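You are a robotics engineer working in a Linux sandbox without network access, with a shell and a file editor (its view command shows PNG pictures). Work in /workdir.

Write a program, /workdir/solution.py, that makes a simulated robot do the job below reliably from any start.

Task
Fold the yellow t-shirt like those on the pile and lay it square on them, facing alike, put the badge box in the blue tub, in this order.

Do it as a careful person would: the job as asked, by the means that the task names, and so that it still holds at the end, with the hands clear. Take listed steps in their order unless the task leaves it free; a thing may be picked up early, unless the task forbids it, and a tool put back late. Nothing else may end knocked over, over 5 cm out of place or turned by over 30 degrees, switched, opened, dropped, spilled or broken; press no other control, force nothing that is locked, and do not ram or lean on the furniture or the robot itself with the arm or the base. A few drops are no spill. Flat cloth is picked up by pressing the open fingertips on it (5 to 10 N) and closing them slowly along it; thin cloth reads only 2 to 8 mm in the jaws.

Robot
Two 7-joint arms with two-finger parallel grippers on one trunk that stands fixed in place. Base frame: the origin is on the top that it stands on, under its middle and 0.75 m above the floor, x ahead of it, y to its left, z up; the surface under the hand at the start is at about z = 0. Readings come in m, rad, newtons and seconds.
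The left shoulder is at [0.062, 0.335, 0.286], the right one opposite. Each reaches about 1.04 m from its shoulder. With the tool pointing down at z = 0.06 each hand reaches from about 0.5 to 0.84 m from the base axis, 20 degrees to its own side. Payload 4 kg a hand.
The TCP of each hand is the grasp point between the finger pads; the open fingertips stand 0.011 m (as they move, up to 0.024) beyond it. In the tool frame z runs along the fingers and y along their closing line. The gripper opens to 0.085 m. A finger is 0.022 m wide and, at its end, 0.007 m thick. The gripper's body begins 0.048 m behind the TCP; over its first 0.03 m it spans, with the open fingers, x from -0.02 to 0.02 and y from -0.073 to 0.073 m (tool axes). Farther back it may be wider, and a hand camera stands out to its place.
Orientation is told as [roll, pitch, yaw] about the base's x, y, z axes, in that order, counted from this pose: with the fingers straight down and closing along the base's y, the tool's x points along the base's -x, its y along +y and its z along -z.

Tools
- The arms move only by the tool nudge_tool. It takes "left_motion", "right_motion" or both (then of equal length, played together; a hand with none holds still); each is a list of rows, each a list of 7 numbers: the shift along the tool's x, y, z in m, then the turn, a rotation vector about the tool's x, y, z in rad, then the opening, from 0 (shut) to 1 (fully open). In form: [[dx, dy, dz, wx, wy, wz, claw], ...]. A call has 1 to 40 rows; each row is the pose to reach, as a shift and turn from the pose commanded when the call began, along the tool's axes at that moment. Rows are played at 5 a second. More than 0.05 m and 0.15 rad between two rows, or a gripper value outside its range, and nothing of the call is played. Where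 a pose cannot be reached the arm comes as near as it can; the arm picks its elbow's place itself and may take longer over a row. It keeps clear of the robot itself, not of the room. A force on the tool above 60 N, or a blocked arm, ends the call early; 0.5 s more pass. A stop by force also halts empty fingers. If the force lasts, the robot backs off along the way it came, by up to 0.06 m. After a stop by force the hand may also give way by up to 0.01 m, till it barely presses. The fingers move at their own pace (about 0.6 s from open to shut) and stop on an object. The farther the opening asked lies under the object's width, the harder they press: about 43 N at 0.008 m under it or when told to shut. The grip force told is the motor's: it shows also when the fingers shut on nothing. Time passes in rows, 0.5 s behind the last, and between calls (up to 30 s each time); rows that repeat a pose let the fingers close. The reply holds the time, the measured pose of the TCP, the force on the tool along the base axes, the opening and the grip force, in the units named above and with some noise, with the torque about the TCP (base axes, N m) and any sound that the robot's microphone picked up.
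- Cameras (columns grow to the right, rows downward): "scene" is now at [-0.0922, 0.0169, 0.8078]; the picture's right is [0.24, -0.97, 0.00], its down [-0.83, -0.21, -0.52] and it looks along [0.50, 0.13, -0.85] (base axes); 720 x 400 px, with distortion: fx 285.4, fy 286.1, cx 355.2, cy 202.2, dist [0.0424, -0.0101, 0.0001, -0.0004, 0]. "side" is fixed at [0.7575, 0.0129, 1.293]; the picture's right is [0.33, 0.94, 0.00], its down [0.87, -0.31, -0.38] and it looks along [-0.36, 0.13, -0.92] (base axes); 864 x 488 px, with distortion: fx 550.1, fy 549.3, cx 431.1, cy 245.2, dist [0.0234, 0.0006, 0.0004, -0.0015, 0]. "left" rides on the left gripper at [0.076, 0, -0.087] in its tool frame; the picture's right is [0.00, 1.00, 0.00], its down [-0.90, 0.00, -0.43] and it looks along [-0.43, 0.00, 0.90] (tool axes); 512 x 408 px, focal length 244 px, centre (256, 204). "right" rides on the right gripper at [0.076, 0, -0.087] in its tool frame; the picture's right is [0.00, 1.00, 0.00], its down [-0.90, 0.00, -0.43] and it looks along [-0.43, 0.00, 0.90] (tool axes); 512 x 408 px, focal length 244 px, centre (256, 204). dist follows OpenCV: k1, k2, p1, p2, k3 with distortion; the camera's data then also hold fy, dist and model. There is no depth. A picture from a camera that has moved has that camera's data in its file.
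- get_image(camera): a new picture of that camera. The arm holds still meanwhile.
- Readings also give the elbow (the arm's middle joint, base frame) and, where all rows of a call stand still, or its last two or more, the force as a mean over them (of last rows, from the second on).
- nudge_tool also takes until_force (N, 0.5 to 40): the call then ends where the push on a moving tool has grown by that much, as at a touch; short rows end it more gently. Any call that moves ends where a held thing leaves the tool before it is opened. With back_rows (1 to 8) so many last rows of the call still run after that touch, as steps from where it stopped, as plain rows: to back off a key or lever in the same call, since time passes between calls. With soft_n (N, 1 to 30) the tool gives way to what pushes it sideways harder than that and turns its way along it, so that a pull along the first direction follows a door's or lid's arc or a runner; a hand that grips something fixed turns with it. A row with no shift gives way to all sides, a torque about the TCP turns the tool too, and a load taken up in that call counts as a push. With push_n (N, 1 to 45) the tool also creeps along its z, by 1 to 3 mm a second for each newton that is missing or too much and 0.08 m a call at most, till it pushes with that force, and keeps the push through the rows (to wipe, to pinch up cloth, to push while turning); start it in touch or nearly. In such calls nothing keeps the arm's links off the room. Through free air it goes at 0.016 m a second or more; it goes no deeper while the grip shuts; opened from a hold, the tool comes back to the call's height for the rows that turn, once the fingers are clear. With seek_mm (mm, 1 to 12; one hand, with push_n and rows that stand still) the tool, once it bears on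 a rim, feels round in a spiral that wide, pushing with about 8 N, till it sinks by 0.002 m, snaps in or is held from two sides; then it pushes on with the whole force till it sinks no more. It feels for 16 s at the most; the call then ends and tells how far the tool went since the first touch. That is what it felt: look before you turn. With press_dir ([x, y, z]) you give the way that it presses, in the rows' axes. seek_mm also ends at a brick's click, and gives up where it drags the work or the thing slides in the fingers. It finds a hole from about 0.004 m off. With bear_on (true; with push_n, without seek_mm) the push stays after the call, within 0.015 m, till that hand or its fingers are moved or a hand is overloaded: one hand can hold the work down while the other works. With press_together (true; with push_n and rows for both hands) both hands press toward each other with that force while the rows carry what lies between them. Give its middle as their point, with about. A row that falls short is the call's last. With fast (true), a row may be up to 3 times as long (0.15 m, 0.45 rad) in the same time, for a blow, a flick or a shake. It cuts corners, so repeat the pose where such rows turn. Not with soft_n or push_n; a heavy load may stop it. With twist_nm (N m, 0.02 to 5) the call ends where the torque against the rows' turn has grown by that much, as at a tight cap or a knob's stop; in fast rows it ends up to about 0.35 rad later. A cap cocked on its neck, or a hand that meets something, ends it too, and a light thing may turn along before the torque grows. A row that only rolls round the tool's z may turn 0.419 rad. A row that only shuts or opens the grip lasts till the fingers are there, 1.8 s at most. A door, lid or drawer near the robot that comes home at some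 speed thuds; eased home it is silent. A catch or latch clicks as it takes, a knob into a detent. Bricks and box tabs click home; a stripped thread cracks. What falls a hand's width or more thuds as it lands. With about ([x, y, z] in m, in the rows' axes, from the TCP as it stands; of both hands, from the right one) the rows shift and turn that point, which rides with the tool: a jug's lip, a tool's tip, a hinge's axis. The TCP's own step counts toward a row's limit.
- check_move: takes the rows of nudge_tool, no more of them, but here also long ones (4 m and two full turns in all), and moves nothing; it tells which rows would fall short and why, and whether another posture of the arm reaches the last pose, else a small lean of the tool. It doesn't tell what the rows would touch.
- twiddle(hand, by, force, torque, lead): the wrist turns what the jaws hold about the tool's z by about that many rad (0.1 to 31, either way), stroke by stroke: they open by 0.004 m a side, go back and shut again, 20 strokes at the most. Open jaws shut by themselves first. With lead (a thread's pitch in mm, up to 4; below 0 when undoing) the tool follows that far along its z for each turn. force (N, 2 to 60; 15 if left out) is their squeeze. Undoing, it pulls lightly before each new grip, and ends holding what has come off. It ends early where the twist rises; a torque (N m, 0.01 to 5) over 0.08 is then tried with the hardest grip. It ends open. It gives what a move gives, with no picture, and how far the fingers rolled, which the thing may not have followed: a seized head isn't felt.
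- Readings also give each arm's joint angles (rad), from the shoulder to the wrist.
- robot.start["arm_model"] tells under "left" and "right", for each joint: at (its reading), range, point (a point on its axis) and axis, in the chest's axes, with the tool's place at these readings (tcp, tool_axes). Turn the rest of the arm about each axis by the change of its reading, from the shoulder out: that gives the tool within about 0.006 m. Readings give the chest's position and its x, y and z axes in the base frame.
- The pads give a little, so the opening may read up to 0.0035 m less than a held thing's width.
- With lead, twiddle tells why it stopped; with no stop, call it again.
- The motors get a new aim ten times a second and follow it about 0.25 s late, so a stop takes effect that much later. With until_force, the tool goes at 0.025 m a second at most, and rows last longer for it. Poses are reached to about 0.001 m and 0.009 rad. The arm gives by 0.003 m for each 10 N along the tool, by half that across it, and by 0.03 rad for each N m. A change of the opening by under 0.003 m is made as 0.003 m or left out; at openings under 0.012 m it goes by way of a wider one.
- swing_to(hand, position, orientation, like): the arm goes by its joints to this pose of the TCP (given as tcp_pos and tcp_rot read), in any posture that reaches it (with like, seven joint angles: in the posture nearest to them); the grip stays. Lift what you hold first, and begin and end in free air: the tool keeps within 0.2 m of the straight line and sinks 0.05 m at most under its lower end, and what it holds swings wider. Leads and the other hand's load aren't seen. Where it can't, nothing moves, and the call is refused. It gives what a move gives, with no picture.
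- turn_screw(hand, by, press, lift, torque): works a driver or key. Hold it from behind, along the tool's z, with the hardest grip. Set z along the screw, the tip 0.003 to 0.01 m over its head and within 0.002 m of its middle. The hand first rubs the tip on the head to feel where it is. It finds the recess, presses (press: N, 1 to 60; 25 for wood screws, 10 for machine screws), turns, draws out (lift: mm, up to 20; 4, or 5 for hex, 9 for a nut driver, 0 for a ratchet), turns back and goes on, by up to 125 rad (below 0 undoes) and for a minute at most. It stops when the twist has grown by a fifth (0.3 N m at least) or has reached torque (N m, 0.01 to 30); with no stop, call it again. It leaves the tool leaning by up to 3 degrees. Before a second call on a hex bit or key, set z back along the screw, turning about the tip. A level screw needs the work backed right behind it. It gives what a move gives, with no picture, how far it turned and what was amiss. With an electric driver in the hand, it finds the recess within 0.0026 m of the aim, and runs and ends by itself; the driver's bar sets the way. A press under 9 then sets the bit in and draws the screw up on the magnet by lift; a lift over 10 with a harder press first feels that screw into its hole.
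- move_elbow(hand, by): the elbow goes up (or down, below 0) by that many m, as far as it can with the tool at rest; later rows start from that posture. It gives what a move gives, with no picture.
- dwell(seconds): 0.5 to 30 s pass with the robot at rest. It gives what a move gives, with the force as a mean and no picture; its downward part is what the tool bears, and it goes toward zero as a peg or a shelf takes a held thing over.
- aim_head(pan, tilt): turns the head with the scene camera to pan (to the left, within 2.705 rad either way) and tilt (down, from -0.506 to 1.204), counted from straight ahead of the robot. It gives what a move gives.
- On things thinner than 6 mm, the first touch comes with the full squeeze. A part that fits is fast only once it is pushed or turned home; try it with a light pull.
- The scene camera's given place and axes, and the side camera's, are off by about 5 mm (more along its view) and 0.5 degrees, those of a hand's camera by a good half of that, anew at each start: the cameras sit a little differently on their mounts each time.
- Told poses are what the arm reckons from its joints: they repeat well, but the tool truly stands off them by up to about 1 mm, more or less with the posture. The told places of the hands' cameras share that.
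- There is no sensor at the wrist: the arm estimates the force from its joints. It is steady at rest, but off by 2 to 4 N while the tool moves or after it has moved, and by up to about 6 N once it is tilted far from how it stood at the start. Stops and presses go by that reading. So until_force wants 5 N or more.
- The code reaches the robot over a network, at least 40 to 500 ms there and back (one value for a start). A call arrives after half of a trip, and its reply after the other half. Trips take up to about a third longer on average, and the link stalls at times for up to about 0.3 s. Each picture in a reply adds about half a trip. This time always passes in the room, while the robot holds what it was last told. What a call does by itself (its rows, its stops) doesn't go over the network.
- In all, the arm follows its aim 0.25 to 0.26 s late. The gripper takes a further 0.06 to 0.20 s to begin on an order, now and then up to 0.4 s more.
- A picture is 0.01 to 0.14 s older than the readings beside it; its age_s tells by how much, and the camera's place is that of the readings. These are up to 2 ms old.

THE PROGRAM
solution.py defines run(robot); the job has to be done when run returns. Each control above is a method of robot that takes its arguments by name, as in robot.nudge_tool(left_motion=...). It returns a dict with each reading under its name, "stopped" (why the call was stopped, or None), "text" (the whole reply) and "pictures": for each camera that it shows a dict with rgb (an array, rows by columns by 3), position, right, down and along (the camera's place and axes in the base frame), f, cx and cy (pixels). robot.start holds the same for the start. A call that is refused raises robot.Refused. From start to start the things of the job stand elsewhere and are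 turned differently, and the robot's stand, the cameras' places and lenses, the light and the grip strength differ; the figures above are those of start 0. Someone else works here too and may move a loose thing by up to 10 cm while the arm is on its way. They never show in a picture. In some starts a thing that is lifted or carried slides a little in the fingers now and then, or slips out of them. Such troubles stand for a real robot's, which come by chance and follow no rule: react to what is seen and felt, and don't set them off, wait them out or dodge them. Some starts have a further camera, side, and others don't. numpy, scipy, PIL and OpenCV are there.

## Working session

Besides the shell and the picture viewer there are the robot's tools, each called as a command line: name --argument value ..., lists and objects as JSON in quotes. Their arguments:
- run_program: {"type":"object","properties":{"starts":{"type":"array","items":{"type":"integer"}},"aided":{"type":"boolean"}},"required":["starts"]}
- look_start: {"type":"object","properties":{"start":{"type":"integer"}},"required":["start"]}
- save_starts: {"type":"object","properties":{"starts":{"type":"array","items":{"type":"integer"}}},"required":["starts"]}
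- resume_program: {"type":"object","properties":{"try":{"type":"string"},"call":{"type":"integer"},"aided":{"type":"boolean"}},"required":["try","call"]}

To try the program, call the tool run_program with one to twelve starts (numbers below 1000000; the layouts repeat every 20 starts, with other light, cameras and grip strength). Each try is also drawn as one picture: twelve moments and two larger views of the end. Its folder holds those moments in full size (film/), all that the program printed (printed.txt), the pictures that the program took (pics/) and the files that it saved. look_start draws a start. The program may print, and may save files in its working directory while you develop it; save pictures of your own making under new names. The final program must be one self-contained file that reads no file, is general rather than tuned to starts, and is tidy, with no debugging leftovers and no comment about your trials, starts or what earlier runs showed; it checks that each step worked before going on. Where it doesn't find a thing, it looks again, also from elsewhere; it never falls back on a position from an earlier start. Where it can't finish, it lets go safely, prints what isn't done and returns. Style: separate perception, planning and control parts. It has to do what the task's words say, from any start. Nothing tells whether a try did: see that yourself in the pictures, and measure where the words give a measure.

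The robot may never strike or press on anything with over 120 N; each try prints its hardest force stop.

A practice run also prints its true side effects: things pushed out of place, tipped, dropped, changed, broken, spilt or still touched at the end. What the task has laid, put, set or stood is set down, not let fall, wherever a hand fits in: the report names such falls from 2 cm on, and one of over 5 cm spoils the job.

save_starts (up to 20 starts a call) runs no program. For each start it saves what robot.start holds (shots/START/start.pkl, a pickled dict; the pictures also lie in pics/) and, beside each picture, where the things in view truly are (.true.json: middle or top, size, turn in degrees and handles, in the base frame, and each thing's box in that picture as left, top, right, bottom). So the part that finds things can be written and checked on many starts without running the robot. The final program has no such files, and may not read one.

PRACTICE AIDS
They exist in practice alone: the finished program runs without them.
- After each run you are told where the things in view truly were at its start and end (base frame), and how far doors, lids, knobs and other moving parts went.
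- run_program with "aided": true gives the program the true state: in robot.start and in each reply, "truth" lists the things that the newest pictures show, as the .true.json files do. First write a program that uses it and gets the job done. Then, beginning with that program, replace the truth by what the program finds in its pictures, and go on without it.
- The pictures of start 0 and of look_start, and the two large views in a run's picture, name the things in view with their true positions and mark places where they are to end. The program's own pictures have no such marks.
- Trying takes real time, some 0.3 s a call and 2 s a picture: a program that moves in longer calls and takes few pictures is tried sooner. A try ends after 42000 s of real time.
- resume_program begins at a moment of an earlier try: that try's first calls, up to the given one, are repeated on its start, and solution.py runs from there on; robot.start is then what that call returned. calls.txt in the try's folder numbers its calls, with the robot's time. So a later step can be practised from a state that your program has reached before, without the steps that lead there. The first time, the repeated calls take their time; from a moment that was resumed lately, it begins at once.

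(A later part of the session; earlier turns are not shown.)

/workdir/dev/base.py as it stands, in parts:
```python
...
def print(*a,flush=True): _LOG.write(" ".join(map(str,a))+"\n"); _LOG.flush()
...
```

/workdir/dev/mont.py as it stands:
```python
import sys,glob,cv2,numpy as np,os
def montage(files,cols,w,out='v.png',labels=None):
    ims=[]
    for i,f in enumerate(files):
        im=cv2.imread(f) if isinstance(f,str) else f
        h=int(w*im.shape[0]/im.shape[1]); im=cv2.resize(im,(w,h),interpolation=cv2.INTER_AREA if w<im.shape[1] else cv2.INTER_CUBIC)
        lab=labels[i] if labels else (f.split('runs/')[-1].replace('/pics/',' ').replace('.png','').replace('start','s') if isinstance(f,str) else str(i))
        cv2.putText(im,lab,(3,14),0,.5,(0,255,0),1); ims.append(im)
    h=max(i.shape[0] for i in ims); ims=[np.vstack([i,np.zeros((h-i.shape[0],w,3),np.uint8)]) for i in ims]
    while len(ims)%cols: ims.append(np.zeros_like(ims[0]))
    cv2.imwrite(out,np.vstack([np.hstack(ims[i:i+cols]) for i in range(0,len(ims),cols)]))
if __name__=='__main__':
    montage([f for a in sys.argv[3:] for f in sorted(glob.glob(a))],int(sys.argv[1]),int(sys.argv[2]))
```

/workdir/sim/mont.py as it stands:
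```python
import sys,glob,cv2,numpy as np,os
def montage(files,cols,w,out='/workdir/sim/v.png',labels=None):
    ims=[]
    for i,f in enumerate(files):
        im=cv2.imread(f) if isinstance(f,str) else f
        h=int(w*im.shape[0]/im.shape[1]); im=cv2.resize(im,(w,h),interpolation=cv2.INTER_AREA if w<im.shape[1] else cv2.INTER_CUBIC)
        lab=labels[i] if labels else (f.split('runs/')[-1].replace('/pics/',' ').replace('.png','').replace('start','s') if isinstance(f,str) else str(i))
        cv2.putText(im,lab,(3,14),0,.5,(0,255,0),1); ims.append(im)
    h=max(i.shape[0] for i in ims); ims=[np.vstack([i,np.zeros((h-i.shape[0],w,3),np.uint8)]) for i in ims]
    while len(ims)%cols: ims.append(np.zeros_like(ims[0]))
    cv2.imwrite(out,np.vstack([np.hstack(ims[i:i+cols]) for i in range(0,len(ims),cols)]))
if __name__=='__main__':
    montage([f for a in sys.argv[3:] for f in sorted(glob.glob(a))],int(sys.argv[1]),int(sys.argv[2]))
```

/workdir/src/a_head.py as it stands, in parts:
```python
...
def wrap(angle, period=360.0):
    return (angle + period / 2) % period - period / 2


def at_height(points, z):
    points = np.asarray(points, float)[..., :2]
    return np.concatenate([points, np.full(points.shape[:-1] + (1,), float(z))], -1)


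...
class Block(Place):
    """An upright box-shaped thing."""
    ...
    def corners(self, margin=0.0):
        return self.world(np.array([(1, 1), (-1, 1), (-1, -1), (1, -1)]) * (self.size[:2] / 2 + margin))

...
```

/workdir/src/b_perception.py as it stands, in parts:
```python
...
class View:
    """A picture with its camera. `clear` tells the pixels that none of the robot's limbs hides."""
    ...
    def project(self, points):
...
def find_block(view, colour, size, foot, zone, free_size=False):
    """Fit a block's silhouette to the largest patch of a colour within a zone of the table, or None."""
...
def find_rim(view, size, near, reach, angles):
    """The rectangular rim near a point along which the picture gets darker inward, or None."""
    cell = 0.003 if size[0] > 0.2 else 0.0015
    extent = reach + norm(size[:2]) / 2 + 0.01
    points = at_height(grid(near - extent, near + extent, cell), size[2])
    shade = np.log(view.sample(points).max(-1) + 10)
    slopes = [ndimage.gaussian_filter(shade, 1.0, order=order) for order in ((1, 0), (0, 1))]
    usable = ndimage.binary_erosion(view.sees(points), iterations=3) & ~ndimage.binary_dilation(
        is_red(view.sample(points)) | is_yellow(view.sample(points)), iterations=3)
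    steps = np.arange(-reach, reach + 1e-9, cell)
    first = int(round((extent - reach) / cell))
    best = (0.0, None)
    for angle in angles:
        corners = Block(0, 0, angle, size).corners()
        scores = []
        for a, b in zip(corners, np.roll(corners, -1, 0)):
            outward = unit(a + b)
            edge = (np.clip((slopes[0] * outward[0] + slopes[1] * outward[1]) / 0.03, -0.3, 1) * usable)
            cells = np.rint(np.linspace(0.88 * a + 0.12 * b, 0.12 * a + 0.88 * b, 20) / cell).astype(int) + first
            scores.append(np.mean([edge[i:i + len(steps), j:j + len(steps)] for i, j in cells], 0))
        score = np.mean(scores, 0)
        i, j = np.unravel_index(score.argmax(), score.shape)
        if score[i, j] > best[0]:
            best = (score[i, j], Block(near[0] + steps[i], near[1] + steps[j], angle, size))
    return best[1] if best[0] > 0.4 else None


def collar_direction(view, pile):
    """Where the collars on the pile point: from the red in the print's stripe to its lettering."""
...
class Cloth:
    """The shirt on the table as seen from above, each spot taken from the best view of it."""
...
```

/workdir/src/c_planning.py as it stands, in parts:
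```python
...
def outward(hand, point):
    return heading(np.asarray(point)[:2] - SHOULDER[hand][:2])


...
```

View /workdir/start0/pics/000_scene.png

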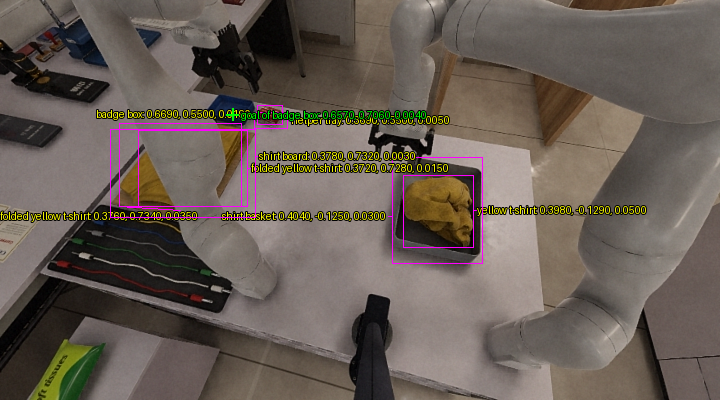

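View /workdir/start0/pics/000_side.png

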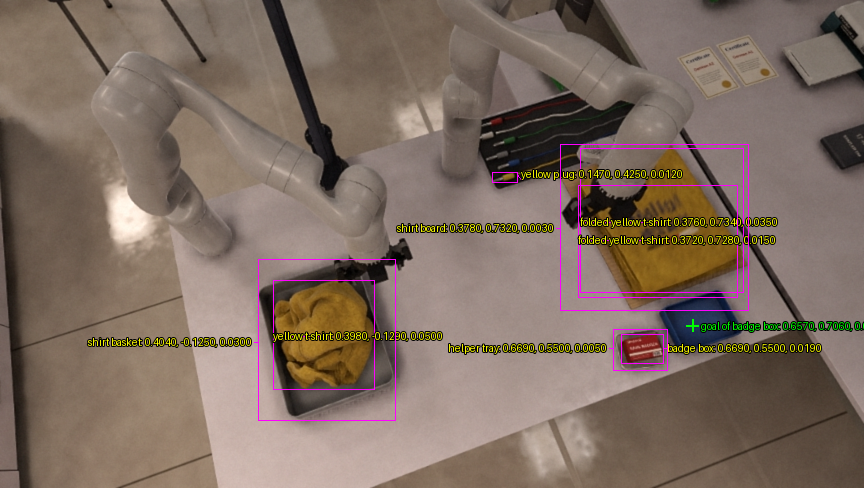

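```bash
cd /workdir; sed -n '/^DEADLINE/,$p' runs/004_start0/solution.py; cut -c1-230 runs/004_start1/log.txt | head -90
```

```text
DEADLINE=1798745086
LANE=int(os.getcwd().split('start')[-1].split('_')[0])
def hang_low(B,h):
    p=B.pic('scene'); P=B.c[h][:3]; v=P[:2]-p['position'][:2]; v/=np.linalg.norm(v); w=np.array([-v[1],v[0],0])
    a,z=np.meshgrid(np.arange(-.2,.2,.004),np.arange(P[2],-.05,-.004))
    X=np.array([P[0],P[1],0])+a[...,None]*w+z[...,None]*np.array([0,0,1.])
    m=biggest(plane_mask(p,X)); low=z[m].min() if m.any() else 0.3
    print('  hang length',P[2]-low); return P[2]-low
def find_tip(B,h,u,box=(.12,.74,-.3,.55)):
    p=B.pic(h); x,y=np.meshgrid(np.arange(box[0],box[1],.002),np.arange(box[2],box[3],.002))
    m=biggest(plane_mask(p,np.stack([x,y,x*0+.006],-1))); Q=np.stack([x[m],y[m]],1)
    d=Q@u; tip=Q[d>d.max()-.004].mean(0); near=Q[np.linalg.norm(Q-tip,axis=1)<.06].mean(0)
    v=(tip-near)/np.linalg.norm(tip-near); print('  tip',tip,v); return tip,v
def pinch(B,h,tip,v,extra={}):
    along=LANE%2; c=tip-v*(0.025 if not along else 0.018)
    az=azim(h,c); xdir=np.degrees(np.arctan2(v[1],v[0]))+90*along
    roll=(az-xdir+90)%180-90; el=steep(h,(*c,.03),.725)
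    if el<90: roll=0
    g=0.7
    B.play({h:pose(h,(*c,.09),roll,el,g=g),**extra},{h:pose(h,(*c,.024),roll,el,g=g),'step':.035})
    if LANE%4<2:
        B.play({h:B.at(h),'n':2},{h:B.at(h,g=0),'n':5},push_n=7)
    else:
        B.play({h:B.at(h,z=.0165)},{h:B.at(h,z=.0215,g=0.25),'n':2},{h:B.at(h,z=.022,g=0)})
def which(B,h):
    d=np.linalg.norm(np.array(B.truth['own_corners'])-B.c[h][:3],axis=1); print('  ',h,'dist to corners',d); return d.argmin()
def regrasp(B,h,top):
    o=OTHER[h]; s=SIDE[o]
    look=pose(o,(.40,.25+s*.2,.36),0,90,g=.7)
    park=pose(o,(.36,.55 if s>0 else -.35,.36),0,90,g=1)
    B.play({o:B.at(o,g=.8),h:B.at(h,.02),'n':2},{o:B.at(o,.12,g=1),h:B.at(h,.12)},{h:pose(h,(.47,.16,top)),o:park},{'n':1,h:pose(h,(.47,.16,top))})
    L=hang_low(B,h); B.pic('side'); which(B,h)
    T=np.array([.45,.36 if s>0 else .13]); run=min(.3,L-.12)
    B.play({h:pose(h,(*T,L+.02))},{h:pose(h,(T[0],T[1]-s*(run+.05),L-run)),o:pose(o,(T[0]-.03,T[1]+s*.05,.28),0,90,g=.7),'step':.06})
    tip,v=find_tip(B,o,np.array([0,s])); B.pic('side')
    pinch(B,o,tip,v); return L
def run(robot):
    B=Bot(robot,DEADLINE); print('LANE',LANE,time.ctime())
    try: job(B)
    except Out: print('out of time')
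def job(B):
    c=np.array(B.truth['centre']); top=B.truth['top_z']
    B.swing('right',pose('right',(c[0],c[1],.3),0,90)); B.swing('left',pose('left',(.45,.3,.35),0,90))
    if LANE<2:
        for g in ((1,.7,.35,0) if LANE==0 else (.85,.5,.15)):
            B.play({'left':pose('left',(.45,.3,.035),0,90,g=g)},{'left':pose('left',(.45,.3,.035),0,90,g=g)})
            B.play({'left':B.at('left',z=.0)},step=.003,until_force=8); print(B.call('dwell',seconds=.5)['text'])
    B.play({'left':pose('left',(.40,.62,.45),0,90,g=1)}); B.pic('left'); B.pic('right')
    z,g=[(.085,.7),(.07,.6),(.10,.8)][LANE%3]
    B.play({'right':pose('right',(c[0],c[1],z),0,90,g=g)},{'right':pose('right',(c[0],c[1],z),0,90,g=0)},step=.07)
    B.play({'right':B.at('right',z=.45)},{'right':pose('right',(.47,.16,.78))},{'right':pose('right',(.47,.16,.78))})
    L=hang_low(B,'right'); B.pic('side')
    T=np.array([.45,.38]); run=min(.25,L-.15)
    B.play({'right':pose('right',(*T,L+.02))},{'right':pose('right',(T[0],T[1]-run-.05,L-run)),'left':pose('left',(T[0]-.03,T[1]+.05,.28),0,90,g=.7),'step':.06})
    tip,v=find_tip(B,'left',np.array([0,1.])); B.pic('side')
    pinch(B,'left',tip,v)
    # hand over: left lifts while right lets go
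    B.play({'left':B.at('left',.1)},{'right':B.at('right',g=.9),'left':B.at('left',.2),'n':2},{'right':pose('right',(.38,-.3,.36),0,90,g=1),'left':pose('left',(.47,.2,1.02))},{'left':pose('left',(.47,.2,1.02))})
    L=hang_low(B,'left'); B.pic('side'); which(B,'left')
    T=np.array([.45,.13])
    B.play({'left':pose('left',(*T,L+.02))},{'left':pose('left',(T[0],T[1]+.35,L-.3)),'right':pose('right',(T[0]-.05,T[1]-.05,.28),0,90,g=.7),'step':.06})
    tip,v=find_tip(B,'right',np.array([0,-1.])); B.pic('side')
    pinch(B,'right',tip,v)
    span=L-.07
    yl=.15+span/2; yr=.15-span/2
    PL=pose('left',(.5,yl,.72),0); PR=pose('right',(.5,yr,.72),0)
    B.play({'right':B.at('right',.15),'left':pose('left',(.5,yl-.12,.72))},{'right':pose('right',(.5,yr+.1,.72))},{'left':PL,'right':PR,'step':.05},{'left':PL})
    B.call('aim_head',pan=.25,tilt=.6); B.pic('scene'); B.pic('side'); a=which(B,'left'); b=which(B,'right')
    K=np.array(B.truth['own_corners']); D=K[K[:,2].argmin()]; depth=.72-D[2]; print('lobe',D,depth)
    dy=np.clip(.25-D[1],-.3,.3)
    B.play({h:pose(h,(.58,B.c[h][1]+dy,depth+.02)) for h in H},{**{h:pose(h,(.33,B.c[h][1]+dy,depth-.22)) for h in H},'step':.05})
    B.pic('side'); B.call('aim_head',pan=.3,tilt=.95); B.pic('scene')
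    K=np.array(B.truth['own_corners']); D=K[np.where(K[:,2]<.04,K[:,0],-1).argmax()]
    h=min(H,key=lambda h:abs(B.c[h][1]-D[1])); o=OTHER[h]; s=SIDE[h]; print('free',h,'D',D)
    B.play({h:pose(h,(.36,.25+s*.1,.15),el=90 if h=='right' else 100),o:pose(o,(.36,.25-s*.3,.45))},{h:B.at(h)*0+pose(h,(.36,.25+s*.1,.15),el=90 if h=='right' else 100,g=.9)},{h:pose(h,(D[0]-.03,D[1]+s*.03,.32),0,g=.7)})
    tip,v=find_tip(B,h,np.array([1.,0])); B.pic('side')
    pinch(B,h,tip,v)
    span=.66
    PL=pose('left',(.55,.2+span/2,.85),0); PR=pose('right',(.55,.2-span/2,.85),0)
    B.play({h:B.at(h,.15)},{'left':PL,'right':PR},{'left':PL})
    B.call('aim_head',pan=.3,tilt=.55); B.pic('scene'); B.pic('side'); which(B,'left'); which(B,'right')
    B.play({'left':pose('left',(.55,.2+.38,.85)),'right':pose('right',(.55,.2-.38,.85)),'step':.02}); B.pic('scene'); B.pic('side')cut: runs/004_start1/log.txt: No such file or directory
```

```bash
cd /workdir; ls runs/004_start1/pics/*.png | xargs -n1 basename | tr '\n' ' '; python sim/mont.py 4 480 'runs/004_start[1-4]/pics/0[0-9][1-9]_*.png' 'runs/004_start[1-4]/pics/0[1-9]0_*.png'; python -c "
import cv2; print(cv2.imread('/workdir/sim/v.png').shape)"
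```

```text
000_left.png 000_right.png 000_scene.png 000_side.png 018_left.png 019_right.png 023_scene.png 024_side.png 026_left.png 027_side.png 033_scene.png 034_side.png 037_right.png 038_side.png 045_scene.png 046_side.png 048_side.png 051_scene.png 053_right.png 054_side.png (5730, 1920, 3)
```

```bash
cd /workdir; python sim/mont.py 4 480 'runs/004_start1/pics/0[1-9]*.png'; cut -c1-200 runs/004_start1/printed.txt | sed -n '30,110p'
```

```text
right_grip_force: 0.0
right_joint angles: [0.586, 0.269, -0.012, 1.567, 0.005, 1.304, -0.003]
right_elbow: [0.156, -0.2731, 0.6919]
chest position: [0.0001, 0.0, 0.286]
chest axes: [[1.0, 0.0, 0.0], [0.0, 1.0, 0.0], [0.0, 0.0, 1.0]]
head pan, tilt: [0.206, 0.96]
[6] nudge_tool  t=22.7 dt=1.7 real=7 clock=18:08:24 stop=None
     rows 2 fast False
     left [0.4497, 0.2997, 0.0347] err [-0. -0. -0.] F [-0.7, -2.3, 0.5] w 0.0425 q [ 0.08  0.64  0.    2.04 -0.    0.47  0.01]
[7] nudge_tool  t=24.8 dt=2.1 real=8 clock=18:08:32 stop=stopped in row 7 (left hand): the force on the tool changed by as much as was asked; the commanded pose now lies on the row's line, as far alon
     rows 12 fast False
     left [0.4501, 0.2997, 0.022] err [ 0.    -0.     0.022] F [0.4, -3.2, 1.5] w 0.0425 q [ 0.08  0.66  0.    2.04 -0.    0.44  0.01]
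     TEXT ["left joints allow a turn about the tool's z of: [4.189, -4.189]", "stopped in row 7 (left hand): the force on the tool changed by as much as was asked; the commanded pose now lies on the r
[8] dwell  t=26.0 dt=1.2 real=5 clock=18:08:36 stop=None
t: 26.0
left_tcp_pos: [0.4501, 0.2997, 0.022]
left_tcp_rot: [0.0, -0.002, 3.065]
left_force: [0.6, -3.1, 1.1]
left_mean force: [0.64, -3.13, 1.16]
left_wrist_torque: [0.48, 0.07, 0.09]
left_width: 0.0425
left_grip_force: 0.0
left_joint angles: [0.077, 0.665, 0.003, 2.042, -0.005, 0.436, 0.009]
left_elbow: [0.319, 0.3161, 0.6169]
right_tcp_pos: [0.4041, -0.0967, 0.2998]
right_tcp_rot: [0.001, 0.003, -2.547]
right_force: [-0.1, -0.1, -0.4]
right_mean force: [-0.14, -0.13, -0.39]
right_wrist_torque: [-0.07, 0.12, -0.1]
right_width: 0.0851
right_grip_force: 0.0
right_joint angles: [0.586, 0.269, -0.012, 1.567, 0.005, 1.304, -0.003]
right_elbow: [0.156, -0.2731, 0.6919]
chest position: [0.0001, 0.0, 0.286]
chest axes: [[1.0, 0.0, 0.0], [0.0, 1.0, 0.0], [0.0, 0.0, 1.0]]
head pan, tilt: [0.206, 0.96]
[9] nudge_tool  t=27.6 dt=1.6 real=6 clock=18:08:42 stop=None
     rows 2 fast False
     left [0.4498, 0.2999, 0.0345] err [-0.    -0.    -0.001] F [-0.1, -2.9, 0.0] w 0.0126 q [ 0.08  0.64  0.    2.04 -0.    0.47  0.01]
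[10] nudge_tool  t=29.6 dt=2.0 real=9 clock=18:08:51 stop=stopped in row 6 (left hand): the force on the tool changed by as much as was asked; the commanded pose now lies on the row's line, as far alo
     rows 12 fast False
     left [0.45, 0.2997, 0.0242] err [ 0.    -0.     0.024] F [0.3, -2.0, 1.5] w 0.0126 q [ 0.08  0.66  0.    2.04 -0.    0.44  0.01]
     TEXT ["left joints allow a turn about the tool's z of: [4.189, -4.189]", "stopped in row 6 (left hand): the force on the tool changed by as much as was asked; the commanded pose now lies on the r
[11] dwell  t=30.8 dt=1.2 real=6 clock=18:08:57 stop=None
t: 30.8
left_tcp_pos: [0.45, 0.2997, 0.0242]
left_tcp_rot: [0.0, -0.002, 3.065]
left_force: [0.4, -1.9, 1.0]
left_mean force: [0.37, -1.94, 1.06]
left_wrist_torque: [0.43, 0.23, 0.02]
left_width: 0.0126
left_grip_force: 0.1
left_joint angles: [0.077, 0.66, 0.003, 2.042, -0.005, 0.442, 0.009]
left_elbow: [0.3182, 0.3161, 0.6181]
right_tcp_pos: [0.4041, -0.0967, 0.2998]
right_tcp_rot: [0.001, 0.003, -2.547]
right_force: [-0.2, -0.1, -0.5]
right_mean force: [-0.15, -0.17, -0.4]
right_wrist_torque: [-0.07, 0.11, -0.1]
right_width: 0.0851
right_grip_force: 0.1
right_joint angles: [0.586, 0.269, -0.012, 1.567, 0.005, 1.304, -0.003]
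right_elbow: [0.156, -0.2731, 0.6919]
chest position: [0.0001, 0.0, 0.286]
chest axes: [[1.0, 0.0, 0.0], [0.0, 1.0, 0.0], [0.0, 0.0, 1.0]]
head pan, tilt: [0.206, 0.96]
[12] nudge_tool  t=33.1 dt=2.3 real=9 clock=18:09:06 stop=None
     rows 7 fast True
     left [0.3993, 0.6211, 0.4487] err [-0.001  0.001 -0.001] F [0.8, -1.0, -0.4] w 0.0851 q [-0.52  0.35  0.32  0.99 -0.12  1.82  0.1 ]
[13] get_image left t=None dt=0.0 real=3 clock=18:09:08 stop=None
     truth [[0.369, -0.196, 0.006], [0.384, -0.164, 0.006], [0.45, -0.191, 0.035], [0.436, -0.19, 0.008]] neck [0.423, -0.036, 0.083] open 0.12
[14] get_image right t=None dt=0.0 real=2 clock=18:09:10 stop=None
     truth [[0.369, -0.196, 0.006], [0.384, -0.164, 0.006], [0.45, -0.191, 0.035], [0.436, -0.19, 0.008]] neck [0.423, -0.036, 0.083] open 0.12
[15] nudge_tool  t=37.1 dt=4.0 real=337 clock=18:14:48 stop=None
     rows 5 fast True
     right [0.4042, -0.0969, 0.0703] err [0. 0. 0.] F [1.4, -0.1, 1.3] w 0.0104 q [ 0.58  0.59 -0.02  1.94  0.02  0.62 -0.02]
[16] nudge_tool  t=40.5 dt=3.4 real=301 clock=18:19:49 stop=None
     rows 12 fast True
     right [0.469, 0.1602, 0.7801] err [-0.001  0.     0.   ] F [0.2, -0.8, -1.8] w 0.01 q [ 0.79  0.26 -0.17  0.64  0.11  1.05 -0.04]
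[17] get_image scene t=None dt=0.0 real=20 clock=18:20:09 stop=None
     truth [[0.551, 0.154, 0.362], [0.519, 0.199, 0.427], [0.549, 0.236, 0.458], [0.563, 0.17, 0.666]] neck [0.499, 0.226, 0.676] open 0.07
```

View /workdir/sim/v.png

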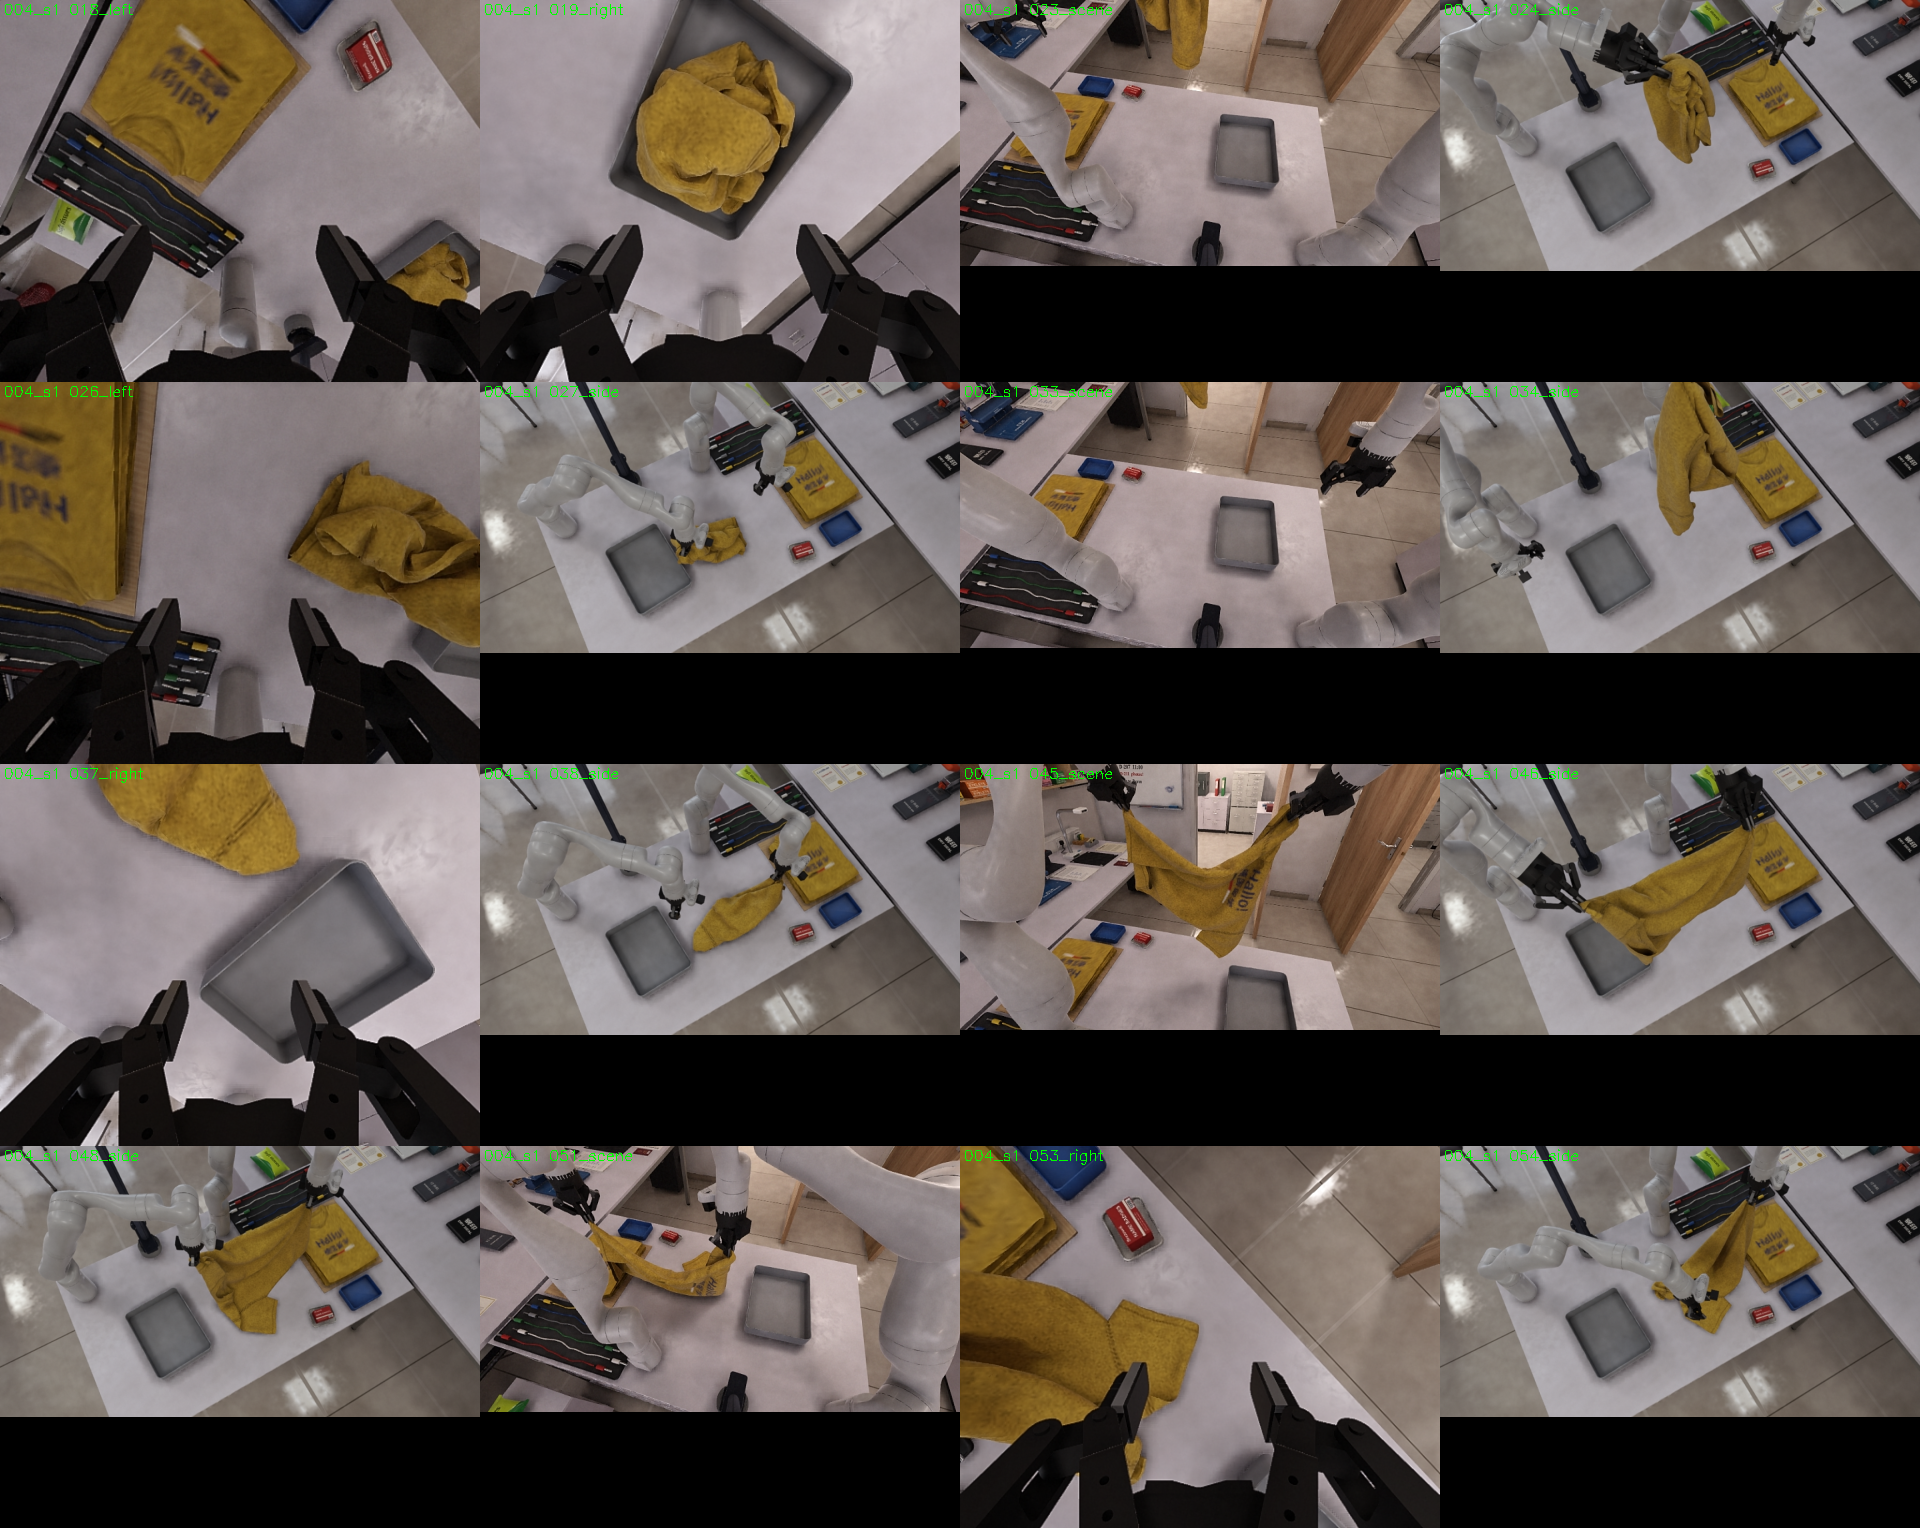

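```bash
cd /workdir; cat > dev/per.py <<'EOF'
import os,sys,json,glob,time
os.environ['OMP_NUM_THREADS']=os.environ['OPENBLAS_NUM_THREADS']='1'
for _f in('a_head','b_perception','c_planning'): exec(compile(open(f'/workdir/src/{_f}.py').read(),_f,'exec'))
np.set_printoptions(precision=3,suppress=True,linewidth=200)
def load(f):
    p=json.load(open(f[:-4]+'.json')); p['rgb']=cv2.imread(f)[...,::-1].copy(); return View(f.split('_')[-1][:-4],p,[])
def truth(n):
    tr={}
    for cam in('scene','left','right','side'):
        g=f'/workdir/shots/{n%20}/pics/000_{cam}.true.json'
        if os.path.exists(g):
            for t in json.load(open(g))['things']:
                k=t['name']+('2' if t['name'].startswith('folded') and t['centre'][2]<.025 else ''); t['c']=np.array(t.get('centre',t.get('top'))); tr['tub' if 'tub' in k else k]=t
    return tr
def err(b,t,per=180,off=0):
    return None if b is None or t is None else (np.round((b.origin-t['c'][:2])*1000).astype(int).tolist(),round(wrap(b.angle-t['yaw']-off,per)))
EOF
cat > dev/p1.py <<'EOF'
from per import *
print(open(glob.glob('/workdir/runs/004_start1/pics/018_left.json')[0]).read()[:400])
for n in range(12):
    T=truth(n); L=sorted(glob.glob(f'/workdir/runs/004_start{n}/pics/*_left.png'))[1]; R=sorted(glob.glob(f'/workdir/runs/004_start{n}/pics/*_right.png'))[1]
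    v=load(L); t=time.time(); p=find_block(v,is_yellow,(.37,.29,.045),0,((0,.3),(.74,.95)),True)
    b=find_block(v,is_red,BOX,.004,((.3,.2),(.8,.95))); u=find_block(v,is_blue,TUB,0,((.45,.3),(.8,.95)))
    tr=b and find_rim(v,TRAY,b.origin,.12,b.angle+np.arange(-90,90,5))
    print(n,'pile',err(p,T.get('folded yellow t-shirt'),90),p and p.size,p and collar_direction(v,p),'box',err(b,T['badge box']),'tub',err(u,T['tub']),'tray',err(tr,T.get('helper tray')),end=' ')
    v=load(R); c=Cloth([v],p or Block(.37,.73,0,(.37,.29,.045)),.08); k=find_rim(v,BASKET,c.points[c.mask].mean(0),.08,np.arange(-30,31,2)); print('basket',err(k,T['shirt basket'],90),round(time.time()-t,1))
EOF
cd dev; python p1.py; python - <<'EOF'
from per import *
for n in range(20):
    T=truth(n); print(n,*[(k[:6],T[k]['c'][:2],T[k]['yaw']) for k in('badge box','helper tray','tub','shirt basket','shirt board') if k in T])
print(T['tub'])
EOF
```

```text
{"position": [0.4568, 0.6711, 0.5353], "right": [0.6488, -0.761, 0.0016], "down": [-0.6869, -0.5847, 0.4316], "along": [-0.3275, -0.2812, -0.9021], "f": 244.5, "cx": 256.0, "cy": 204.0, "age_s": 0.031}
0 pile None None None box None tub None tray None basket ([-6, 6], -4) 0.4
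1 pile None None None box ([0, 5], 1) tub None tray ([1, 7], 0) basket ([-1, 9], -6) 0.5
2 pile None None None box ([2, 1], 1) tub None tray ([3, 3], 0) basket ([-10, 8], -8) 0.5
3 pile None None None box ([2, 5], 1) tub None tray ([5, 6], 0) basket ([-7, 11], -6) 0.5
4 pile None None None box None tub None tray None basket ([-7, 5], -6) 0.4
5 pile None None None box None tub None tray None basket ([-7, 3], -4) 0.4
6 pile None None None box ([-3, 7], 2) tub None tray ([-3, 4], 1) basket ([6, 8], -6) 0.6
7 pile None None None box ([3, -5], 0) tub None tray ([4, -7], -1) basket ([1, 6], -5) 0.7
8 pile None None None box ([6, -3], -1) tub None tray ([7, -1], 3) basket ([-3, 1], -5) 0.7
9 pile None None None box ([0, 7], -3) tub None tray ([-2, 8], 1) basket ([-9, 7], -5) 0.7
10 pile None None None box ([-4, 5], 1) tub None tray ([-6, 8], 0) basket ([-5, 7], -6) 0.7
11 pile None None None box ([5, 1], 0) tub None tray None basket ([-4, 11], -6) 0.7
0 ('badge ', array([0.669, 0.55 ]), 81.0) ('helper', array([0.669, 0.55 ]), 77.0) ('tub', array([0.657, 0.706]), 88.0) ('shirt ', array([ 0.404, -0.125]), 90.0) ('shirt ', array([0.378, 0.732]), 91.0)
1 ('badge ', array([0.652, 0.503]), 80.0) ('helper', array([0.652, 0.503]), 76.0) ('tub', array([0.647, 0.7  ]), 90.0) ('shirt ', array([ 0.41 , -0.093]), 94.0) ('shirt ', array([0.377, 0.73 ]), 90.0)
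2 ('badge ', array([0.677, 0.514]), -174.0) ('helper', array([0.677, 0.514]), -178.0) ('tub', array([0.647, 0.695]), 93.0) ('shirt ', array([ 0.41 , -0.111]), 96.0) ('shirt ', array([0.377, 0.73 ]), 90.0)
3 ('badge ', array([0.626, 0.463]), 165.0) ('helper', array([0.626, 0.463]), 161.0) ('tub', array([0.667, 0.68 ]), 92.0) ('shirt ', array([ 0.404, -0.096]), 94.0)
4 ('badge ', array([0.661, 0.517]), 67.0) ('helper', array([0.661, 0.517]), 63.0) ('tub', array([0.647, 0.7  ]), 90.0) ('shirt ', array([ 0.415, -0.105]), 88.0) ('shirt ', array([0.378, 0.724]), 91.0)
5 ('badge ', array([0.651, 0.481]), -113.0) ('helper', array([0.651, 0.481]), -117.0) ('tub', array([0.659, 0.703]), 97.0) ('shirt ', array([ 0.392, -0.14 ]), 90.0) ('shirt ', array([0.377, 0.73 ]), 90.0)
6 ('badge ', array([0.592, 0.452]), -47.0) ('helper', array([0.592, 0.452]), -51.0) ('tub', array([0.647, 0.7  ]), 90.0) ('shirt ', array([ 0.405, -0.105]), 94.0) ('shirt ', array([0.377, 0.73 ]), 90.0)
7 ('badge ', array([0.653, 0.451]), 50.0) ('helper', array([0.653, 0.451]), 46.0) ('tub', array([0.66 , 0.702]), 94.0) ('shirt ', array([ 0.41 , -0.121]), 87.0)
8 ('badge ', array([0.653, 0.507]), -117.0) ('helper', array([0.653, 0.507]), -121.0) ('tub', array([0.662, 0.683]), 94.0) ('shirt ', array([ 0.397, -0.123]), 93.0) ('shirt ', array([0.377, 0.73 ]), 90.0)
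9 ('badge ', array([0.657, 0.537]), -82.0) ('helper', array([0.657, 0.537]), -86.0) ('tub', array([0.649, 0.695]), 94.0) ('shirt ', array([ 0.41 , -0.111]), 93.0) ('shirt ', array([0.377, 0.73 ]), 90.0)
10 ('badge ', array([0.631, 0.458]), 125.0) ('helper', array([0.631, 0.458]), 121.0) ('tub', array([0.665, 0.683]), 90.0) ('shirt ', array([ 0.401, -0.091]), 94.0) ('shirt ', array([0.377, 0.73 ]), 90.0)
11 ('badge ', array([0.659, 0.511]), -158.0) ('tub', array([0.671, 0.699]), 90.0) ('shirt ', array([ 0.407, -0.128]), 86.0)
12 ('badge ', array([0.669, 0.47 ]), -57.0) ('helper', array([0.669, 0.47 ]), -61.0) ('tub', array([0.647, 0.7  ]), 90.0) ('shirt ', array([ 0.409, -0.102]), 87.0) ('shirt ', array([0.377, 0.73 ]), 90.0)
13 ('badge ', array([0.646, 0.547]), 75.0) ('tub', array([0.645, 0.703]), 91.0) ('shirt ', array([ 0.416, -0.105]), 84.0) ('shirt ', array([0.377, 0.73 ]), 90.0)
14 ('badge ', array([0.653, 0.483]), -83.0) ('tub', array([0.655, 0.689]), 85.0) ('shirt ', array([ 0.392, -0.14 ]), 90.0)
15 ('badge ', array([0.657, 0.534]), -2.0) ('helper', array([0.657, 0.534]), -6.0) ('tub', array([0.656, 0.684]), 83.0) ('shirt ', array([ 0.395, -0.111]), 89.0) ('shirt ', array([0.377, 0.73 ]), 90.0)
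16 ('badge ', array([0.657, 0.514]), -84.0) ('helper', array([0.657, 0.514]), -88.0) ('tub', array([0.662, 0.7  ]), 87.0) ('shirt ', array([ 0.398, -0.087]), 89.0) ('shirt ', array([0.377, 0.73 ]), 90.0)
17 ('badge ', array([0.643, 0.468]), -149.0) ('helper', array([0.643, 0.468]), -153.0) ('tub', array([0.656, 0.7  ]), 94.0) ('shirt ', array([ 0.408, -0.138]), 90.0)
18 ('badge ', array([0.686, 0.524]), -171.0) ('helper', array([0.686, 0.524]), -175.0) ('tub', array([0.667, 0.683]), 90.0) ('shirt ', array([ 0.403, -0.114]), 93.0) ('shirt ', array([0.378, 0.737]), 91.0)
19 ('badge ', array([0.602, 0.466]), 105.0) ('helper', array([0.602, 0.466]), 101.0) ('tub', array([0.658, 0.69 ]), 85.0) ('shirt ', array([ 0.412, -0.119]), 87.0) ('shirt ', array([0.377, 0.73 ]), 90.0)
{'name': 'blue tub', 'centre': [0.658, 0.69, 0.018], 'size': [0.15, 0.11, 0.035], 'yaw': 85.0, 'tilt': 0, 'foot_top_z': [0.0, 0.035], 'box': [485, 107, 518, 148], 'c': array([0.658, 0.69 , 0.018])}
```

```bash
cd /workdir/dev; cat > p2.py <<'EOF'
from per import *
sys.path.insert(0,'/workdir/sim'); import mont
ims=[]
def draw(im,v,P,c): cv2.polylines(im,[np.int32(v.project(P)*2*16+8)],True,c,1,cv2.LINE_AA,4)
for n in(0,2,3,9):
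    T=truth(n); R=sorted(glob.glob(f'/workdir/runs/004_start{n}/pics/*_right.png'))[1]; t=T['shirt basket']; print(t)
    v=load(R); c=Cloth([v],Block(.37,.73,0,(.37,.29,.045)),.08); k=find_rim(v,BASKET,c.points[c.mask].mean(0),.08,np.arange(-30,31,2))
    im=cv2.resize(cv2.imread(R),None,fx=2,fy=2)[:560]; draw(im,v,at_height(k.corners(),.06),(0,0,255)); draw(im,v,at_height(Block(*t['c'][:2],t['yaw'],t['size']).corners(),.06),(0,255,0)); ims.append(im)
mont.montage(ims,2,900)
EOF
python p2.py
```

```text
{'name': 'shirt basket', 'centre': [0.404, -0.125, 0.03], 'size': [0.24, 0.31, 0.06], 'yaw': 90.0, 'tilt': 0, 'foot_top_z': [0.0, 0.06], 'box': [258, 259, 395, 420], 'c': array([ 0.404, -0.125,  0.03 ])}
{'name': 'shirt basket', 'centre': [0.41, -0.111, 0.03], 'size': [0.24, 0.31, 0.06], 'yaw': 96.0, 'tilt': 0, 'foot_top_z': [0.0, 0.06], 'box': [163, 201, 322, 384], 'c': array([ 0.41 , -0.111,  0.03 ])}
{'name': 'shirt basket', 'centre': [0.404, -0.096, 0.03], 'size': [0.24, 0.31, 0.06], 'yaw': 94.0, 'tilt': 0, 'foot_top_z': [0.0, 0.06], 'box': [230, 197, 349, 334], 'c': array([ 0.404, -0.096,  0.03 ])}
{'name': 'shirt basket', 'centre': [0.41, -0.111, 0.03], 'size': [0.24, 0.31, 0.06], 'yaw': 93.0, 'tilt': 0, 'foot_top_z': [0.0, 0.06], 'box': [140, 106, 291, 277], 'c': array([ 0.41 , -0.111,  0.03 ])}
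```

View /workdir/sim/v.png

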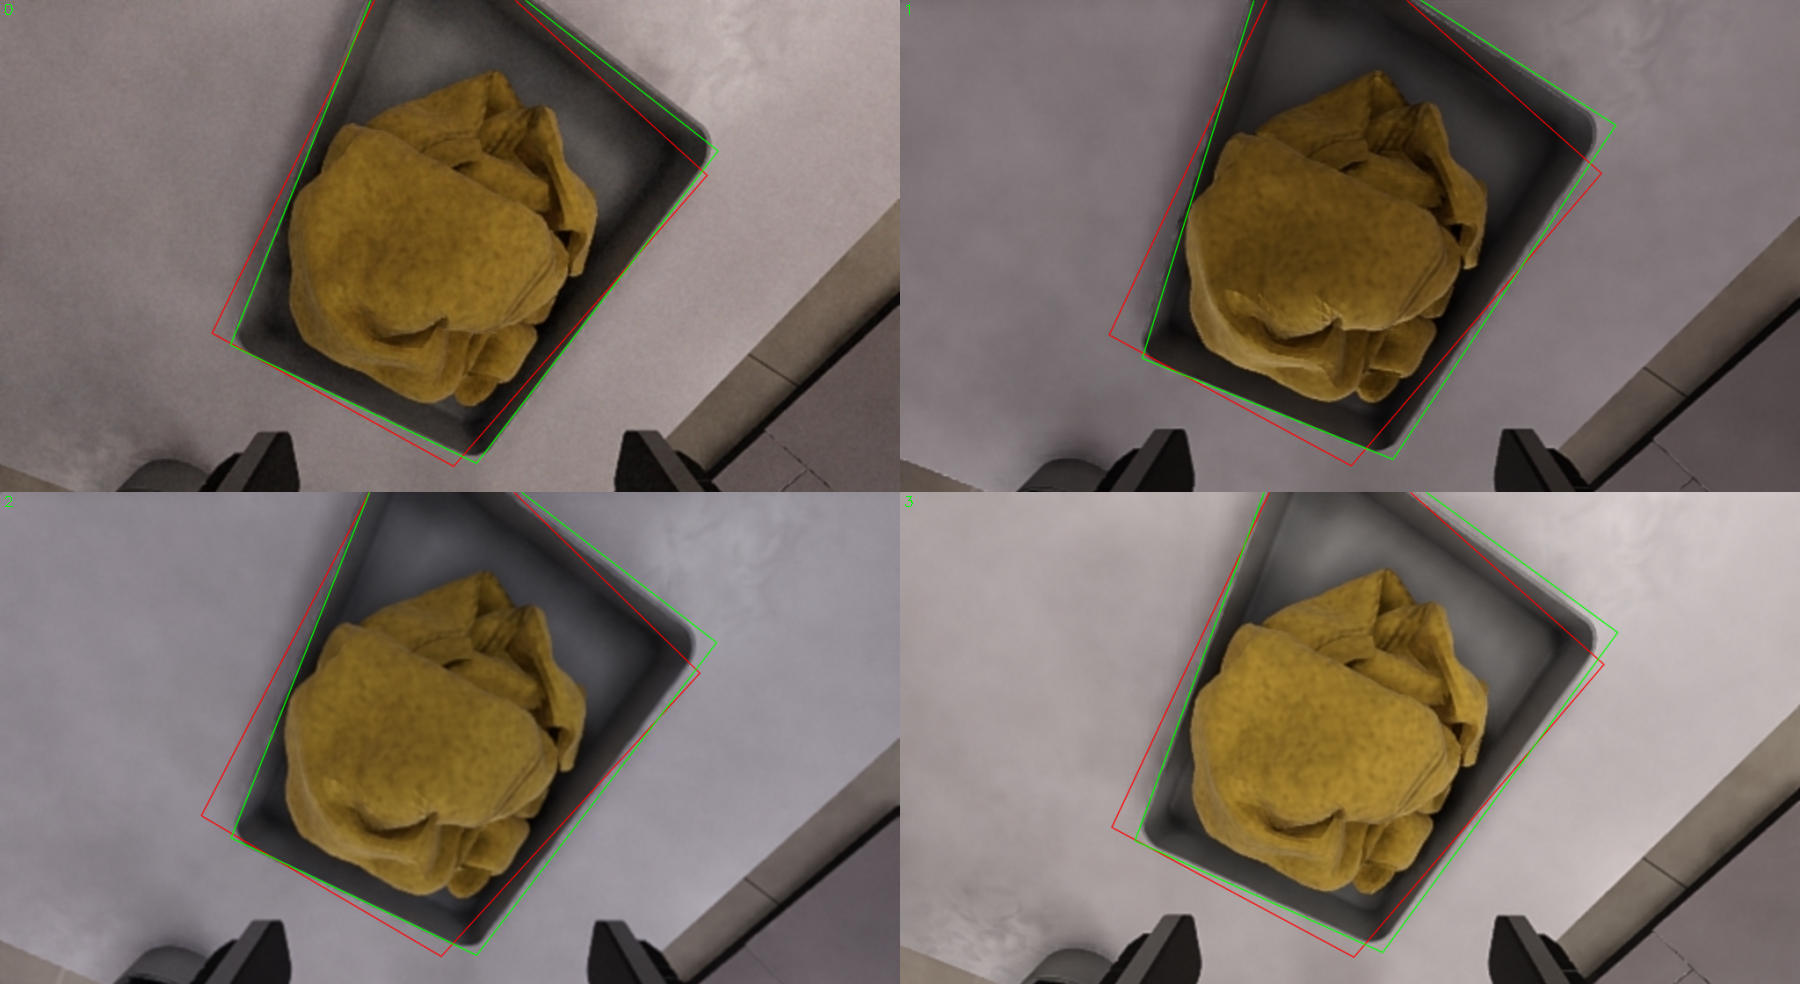

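```bash
cd /workdir; python - <<'EOF'
import re
s=open('src/b_perception.py').read()
s=s.replace("""        corners = Block(0, 0, angle, size).corners()
        scores = []""","""        corners = Block(0, 0, angle, size).corners(-cell)
        scores = []""")
s=s.replace("""            edge = (np.clip((slopes[0] * outward[0] + slopes[1] * outward[1]) / 0.03, -0.3, 1) * usable)
""","""            slope = (slopes[0] * outward[0] + slopes[1] * outward[1]) * usable
            edge = np.maximum(slope / (abs(slope) + 0.06), -0.1)
""")
s=s.replace("return best[1] if best[0] > 0.4 else None","best[1].score = best[0]\n    return best[1] if best[0] > 0.2 else None")
open('src/b_perception.py','w').write(s)
EOF
cd dev; cat > p1.py <<'EOF'
from per import *
for n in range(12):
    T=truth(n); L=sorted(glob.glob(f'/workdir/runs/004_start{n}/pics/*_left.png'))[1]; R=sorted(glob.glob(f'/workdir/runs/004_start{n}/pics/*_right.png'))[1]
    v=load(L); b=T['badge box']
    tr=find_rim(v,TRAY,b['c'][:2]+(.03,-.04),.12,np.arange(-90,90,5))
    print(n,'tray',err(tr,T['badge box']),tr and round(tr.score,2),end=' ')
    v=load(R); c=Cloth([v],Block(.37,.73,0,(.37,.29,.045)),.08); k=find_rim(v,BASKET,c.points[c.mask].mean(0),.08,np.arange(-30,31,2)); print('basket',err(k,T['shirt basket'],90),round(k.score,2))
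for n in range(4):
  T=truth(n)
  for f in sorted(glob.glob(f'/workdir/runs/005_start{n}/pics/*_left.png'))[1:]:
    v=load(f); p=find_block(v,is_yellow,(.37,.29,.045),0,((0,.3),(.74,.95)),True)
    b=find_block(v,is_red,BOX,.004,((.3,.2),(.8,.95))); u=find_block(v,is_blue,TUB,0,((.45,.3),(.8,.95)))
    tr=find_rim(v,TRAY,T['badge box']['c'][:2],.12,np.arange(-90,90,5))
    print(f[-24:],'pile',err(p,T.get('folded yellow t-shirt'),90),p and p.size,p and collar_direction(v,p),'box',err(b,T['badge box']),'tub',err(u,T['tub']),'tray',err(tr,T['badge box']),tr and round(tr.score,2))
for n in range(20):
  T=truth(n); v=load(f'/workdir/shots/{n}/pics/000_side.png'); p=find_block(v,is_yellow,(.37,.29,.045),0,((0,.3),(.74,.95)),True)
  b=find_block(v,is_red,BOX,.004,((.3,.2),(.8,.95))); u=find_block(v,is_blue,TUB,0,((.45,.3),(.8,.95)))
  print(n,'pile',err(p,T.get('folded yellow t-shirt'),90),p and p.size,p and collar_direction(v,p),'box',err(b,T['badge box']),'tub',err(u,T['tub']))
EOF
python p1.py
```

```text
0 tray ([0, -1], -1) 0.45 basket ([3, 3], 0) 0.47
1 tray ([2, 5], 0) 0.51 basket ([-1, 3], -2) 0.53
2 tray ([3, 1], -1) 0.48 basket ([-4, 5], 0) 0.53
3 tray ([5, 5], 0) 0.51 basket ([-4, 5], -2) 0.54
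4 tray ([0, 5], -2) 0.49 basket ([-1, -4], 0) 0.52
5 tray ([-4, 2], -2) 0.42 basket ([2, 0], 0) 0.52
6 tray ([-3, 4], -3) 0.44 basket ([3, 5], -2) 0.53
7 tray ([5, -7], -5) 0.48 basket ([1, 0], 1) 0.52
8 tray ([6, -2], -3) 0.48 basket ([-3, -2], -1) 0.54
9 tray ([-1, 7], -3) 0.42 basket ([-3, 4], -1) 0.52
10 tray ([-1, 1], -5) 0.4 basket ([-2, 7], 0) 0.51
11 tray ([6, -1], -2) 0.45 basket ([-4, 5], 0) 0.54
start0/pics/006_left.png pile ([15, -1], -1) [0.316 0.268 0.045] 182.20060629204724 box None tub None tray None None
start0/pics/015_left.png pile ([11, -195], -2) [0.267 0.317 0.045] -89.03873173467838 box None tub None tray None None
start0/pics/023_left.png pile ([14, -6], -2) [0.316 0.268 0.045] 180.6406389271305 box None tub None tray None None
start1/pics/006_left.png pile ([19, 5], 0) [0.269 0.319 0.045] 90.55121826357725 box None tub None tray None None
start1/pics/014_left.png pile ([21, -46], -4) [0.315 0.318 0.045] 267.37471443703987 box None tub None tray None None
start2/pics/006_left.png pile ([15, 0], 0) [0.269 0.318 0.045] -89.04877655027113 box None tub None tray None None
start3/pics/006_left.png pile ([18, 2], 0) [0.315 0.267 0.045] 180.9966579727551 box None tub None tray ([5, 0], -5) 0.25
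start3/pics/008_left.png pile None None None box ([3, 0], 0) tub None tray ([2, 0], -5) 0.48
start3/pics/014_left.png pile None None None box None tub None tray None None
start3/pics/020_left.png pile ([19, 3], 0) [0.267 0.315 0.045] 90.92455207953901 box None tub None tray ([-12, 20], 85) 0.24
0 pile ([18, 17], -2) [0.263 0.316 0.045] -88.91711224486048 box ([-2, 11], -1) tub None
1 pile ([9, 1], -2) [0.262 0.323 0.045] 89.31105869308959 box ([-8, 3], 1) tub None
2 pile ([17, -4], -3) [0.252 0.322 0.045] 268.238501696236 box ([-3, -7], -1) tub NoneTraceback (most recent call last):
  File "/workdir/dev/p1.py", line 18, in <module>
    print(n,'pile',err(p,T.get('folded yellow t-shirt'),90),p and p.size,p and collar_direction(v,p),'box',err(b,T['badge box']),'tub',err(u,T['tub']))
                                                                               ~~~~~~~~~~~~~~~~^^^^^
  File "b_perception", line 161, in collar_direction
  File "b_perception", line 82, in sample
cv2.error: OpenCV(4.12.0) /io/opencv/modules/imgproc/src/imgwarp.cpp:1703: error: (-215:Assertion failed) !_map1.empty() in function 'remap'
```

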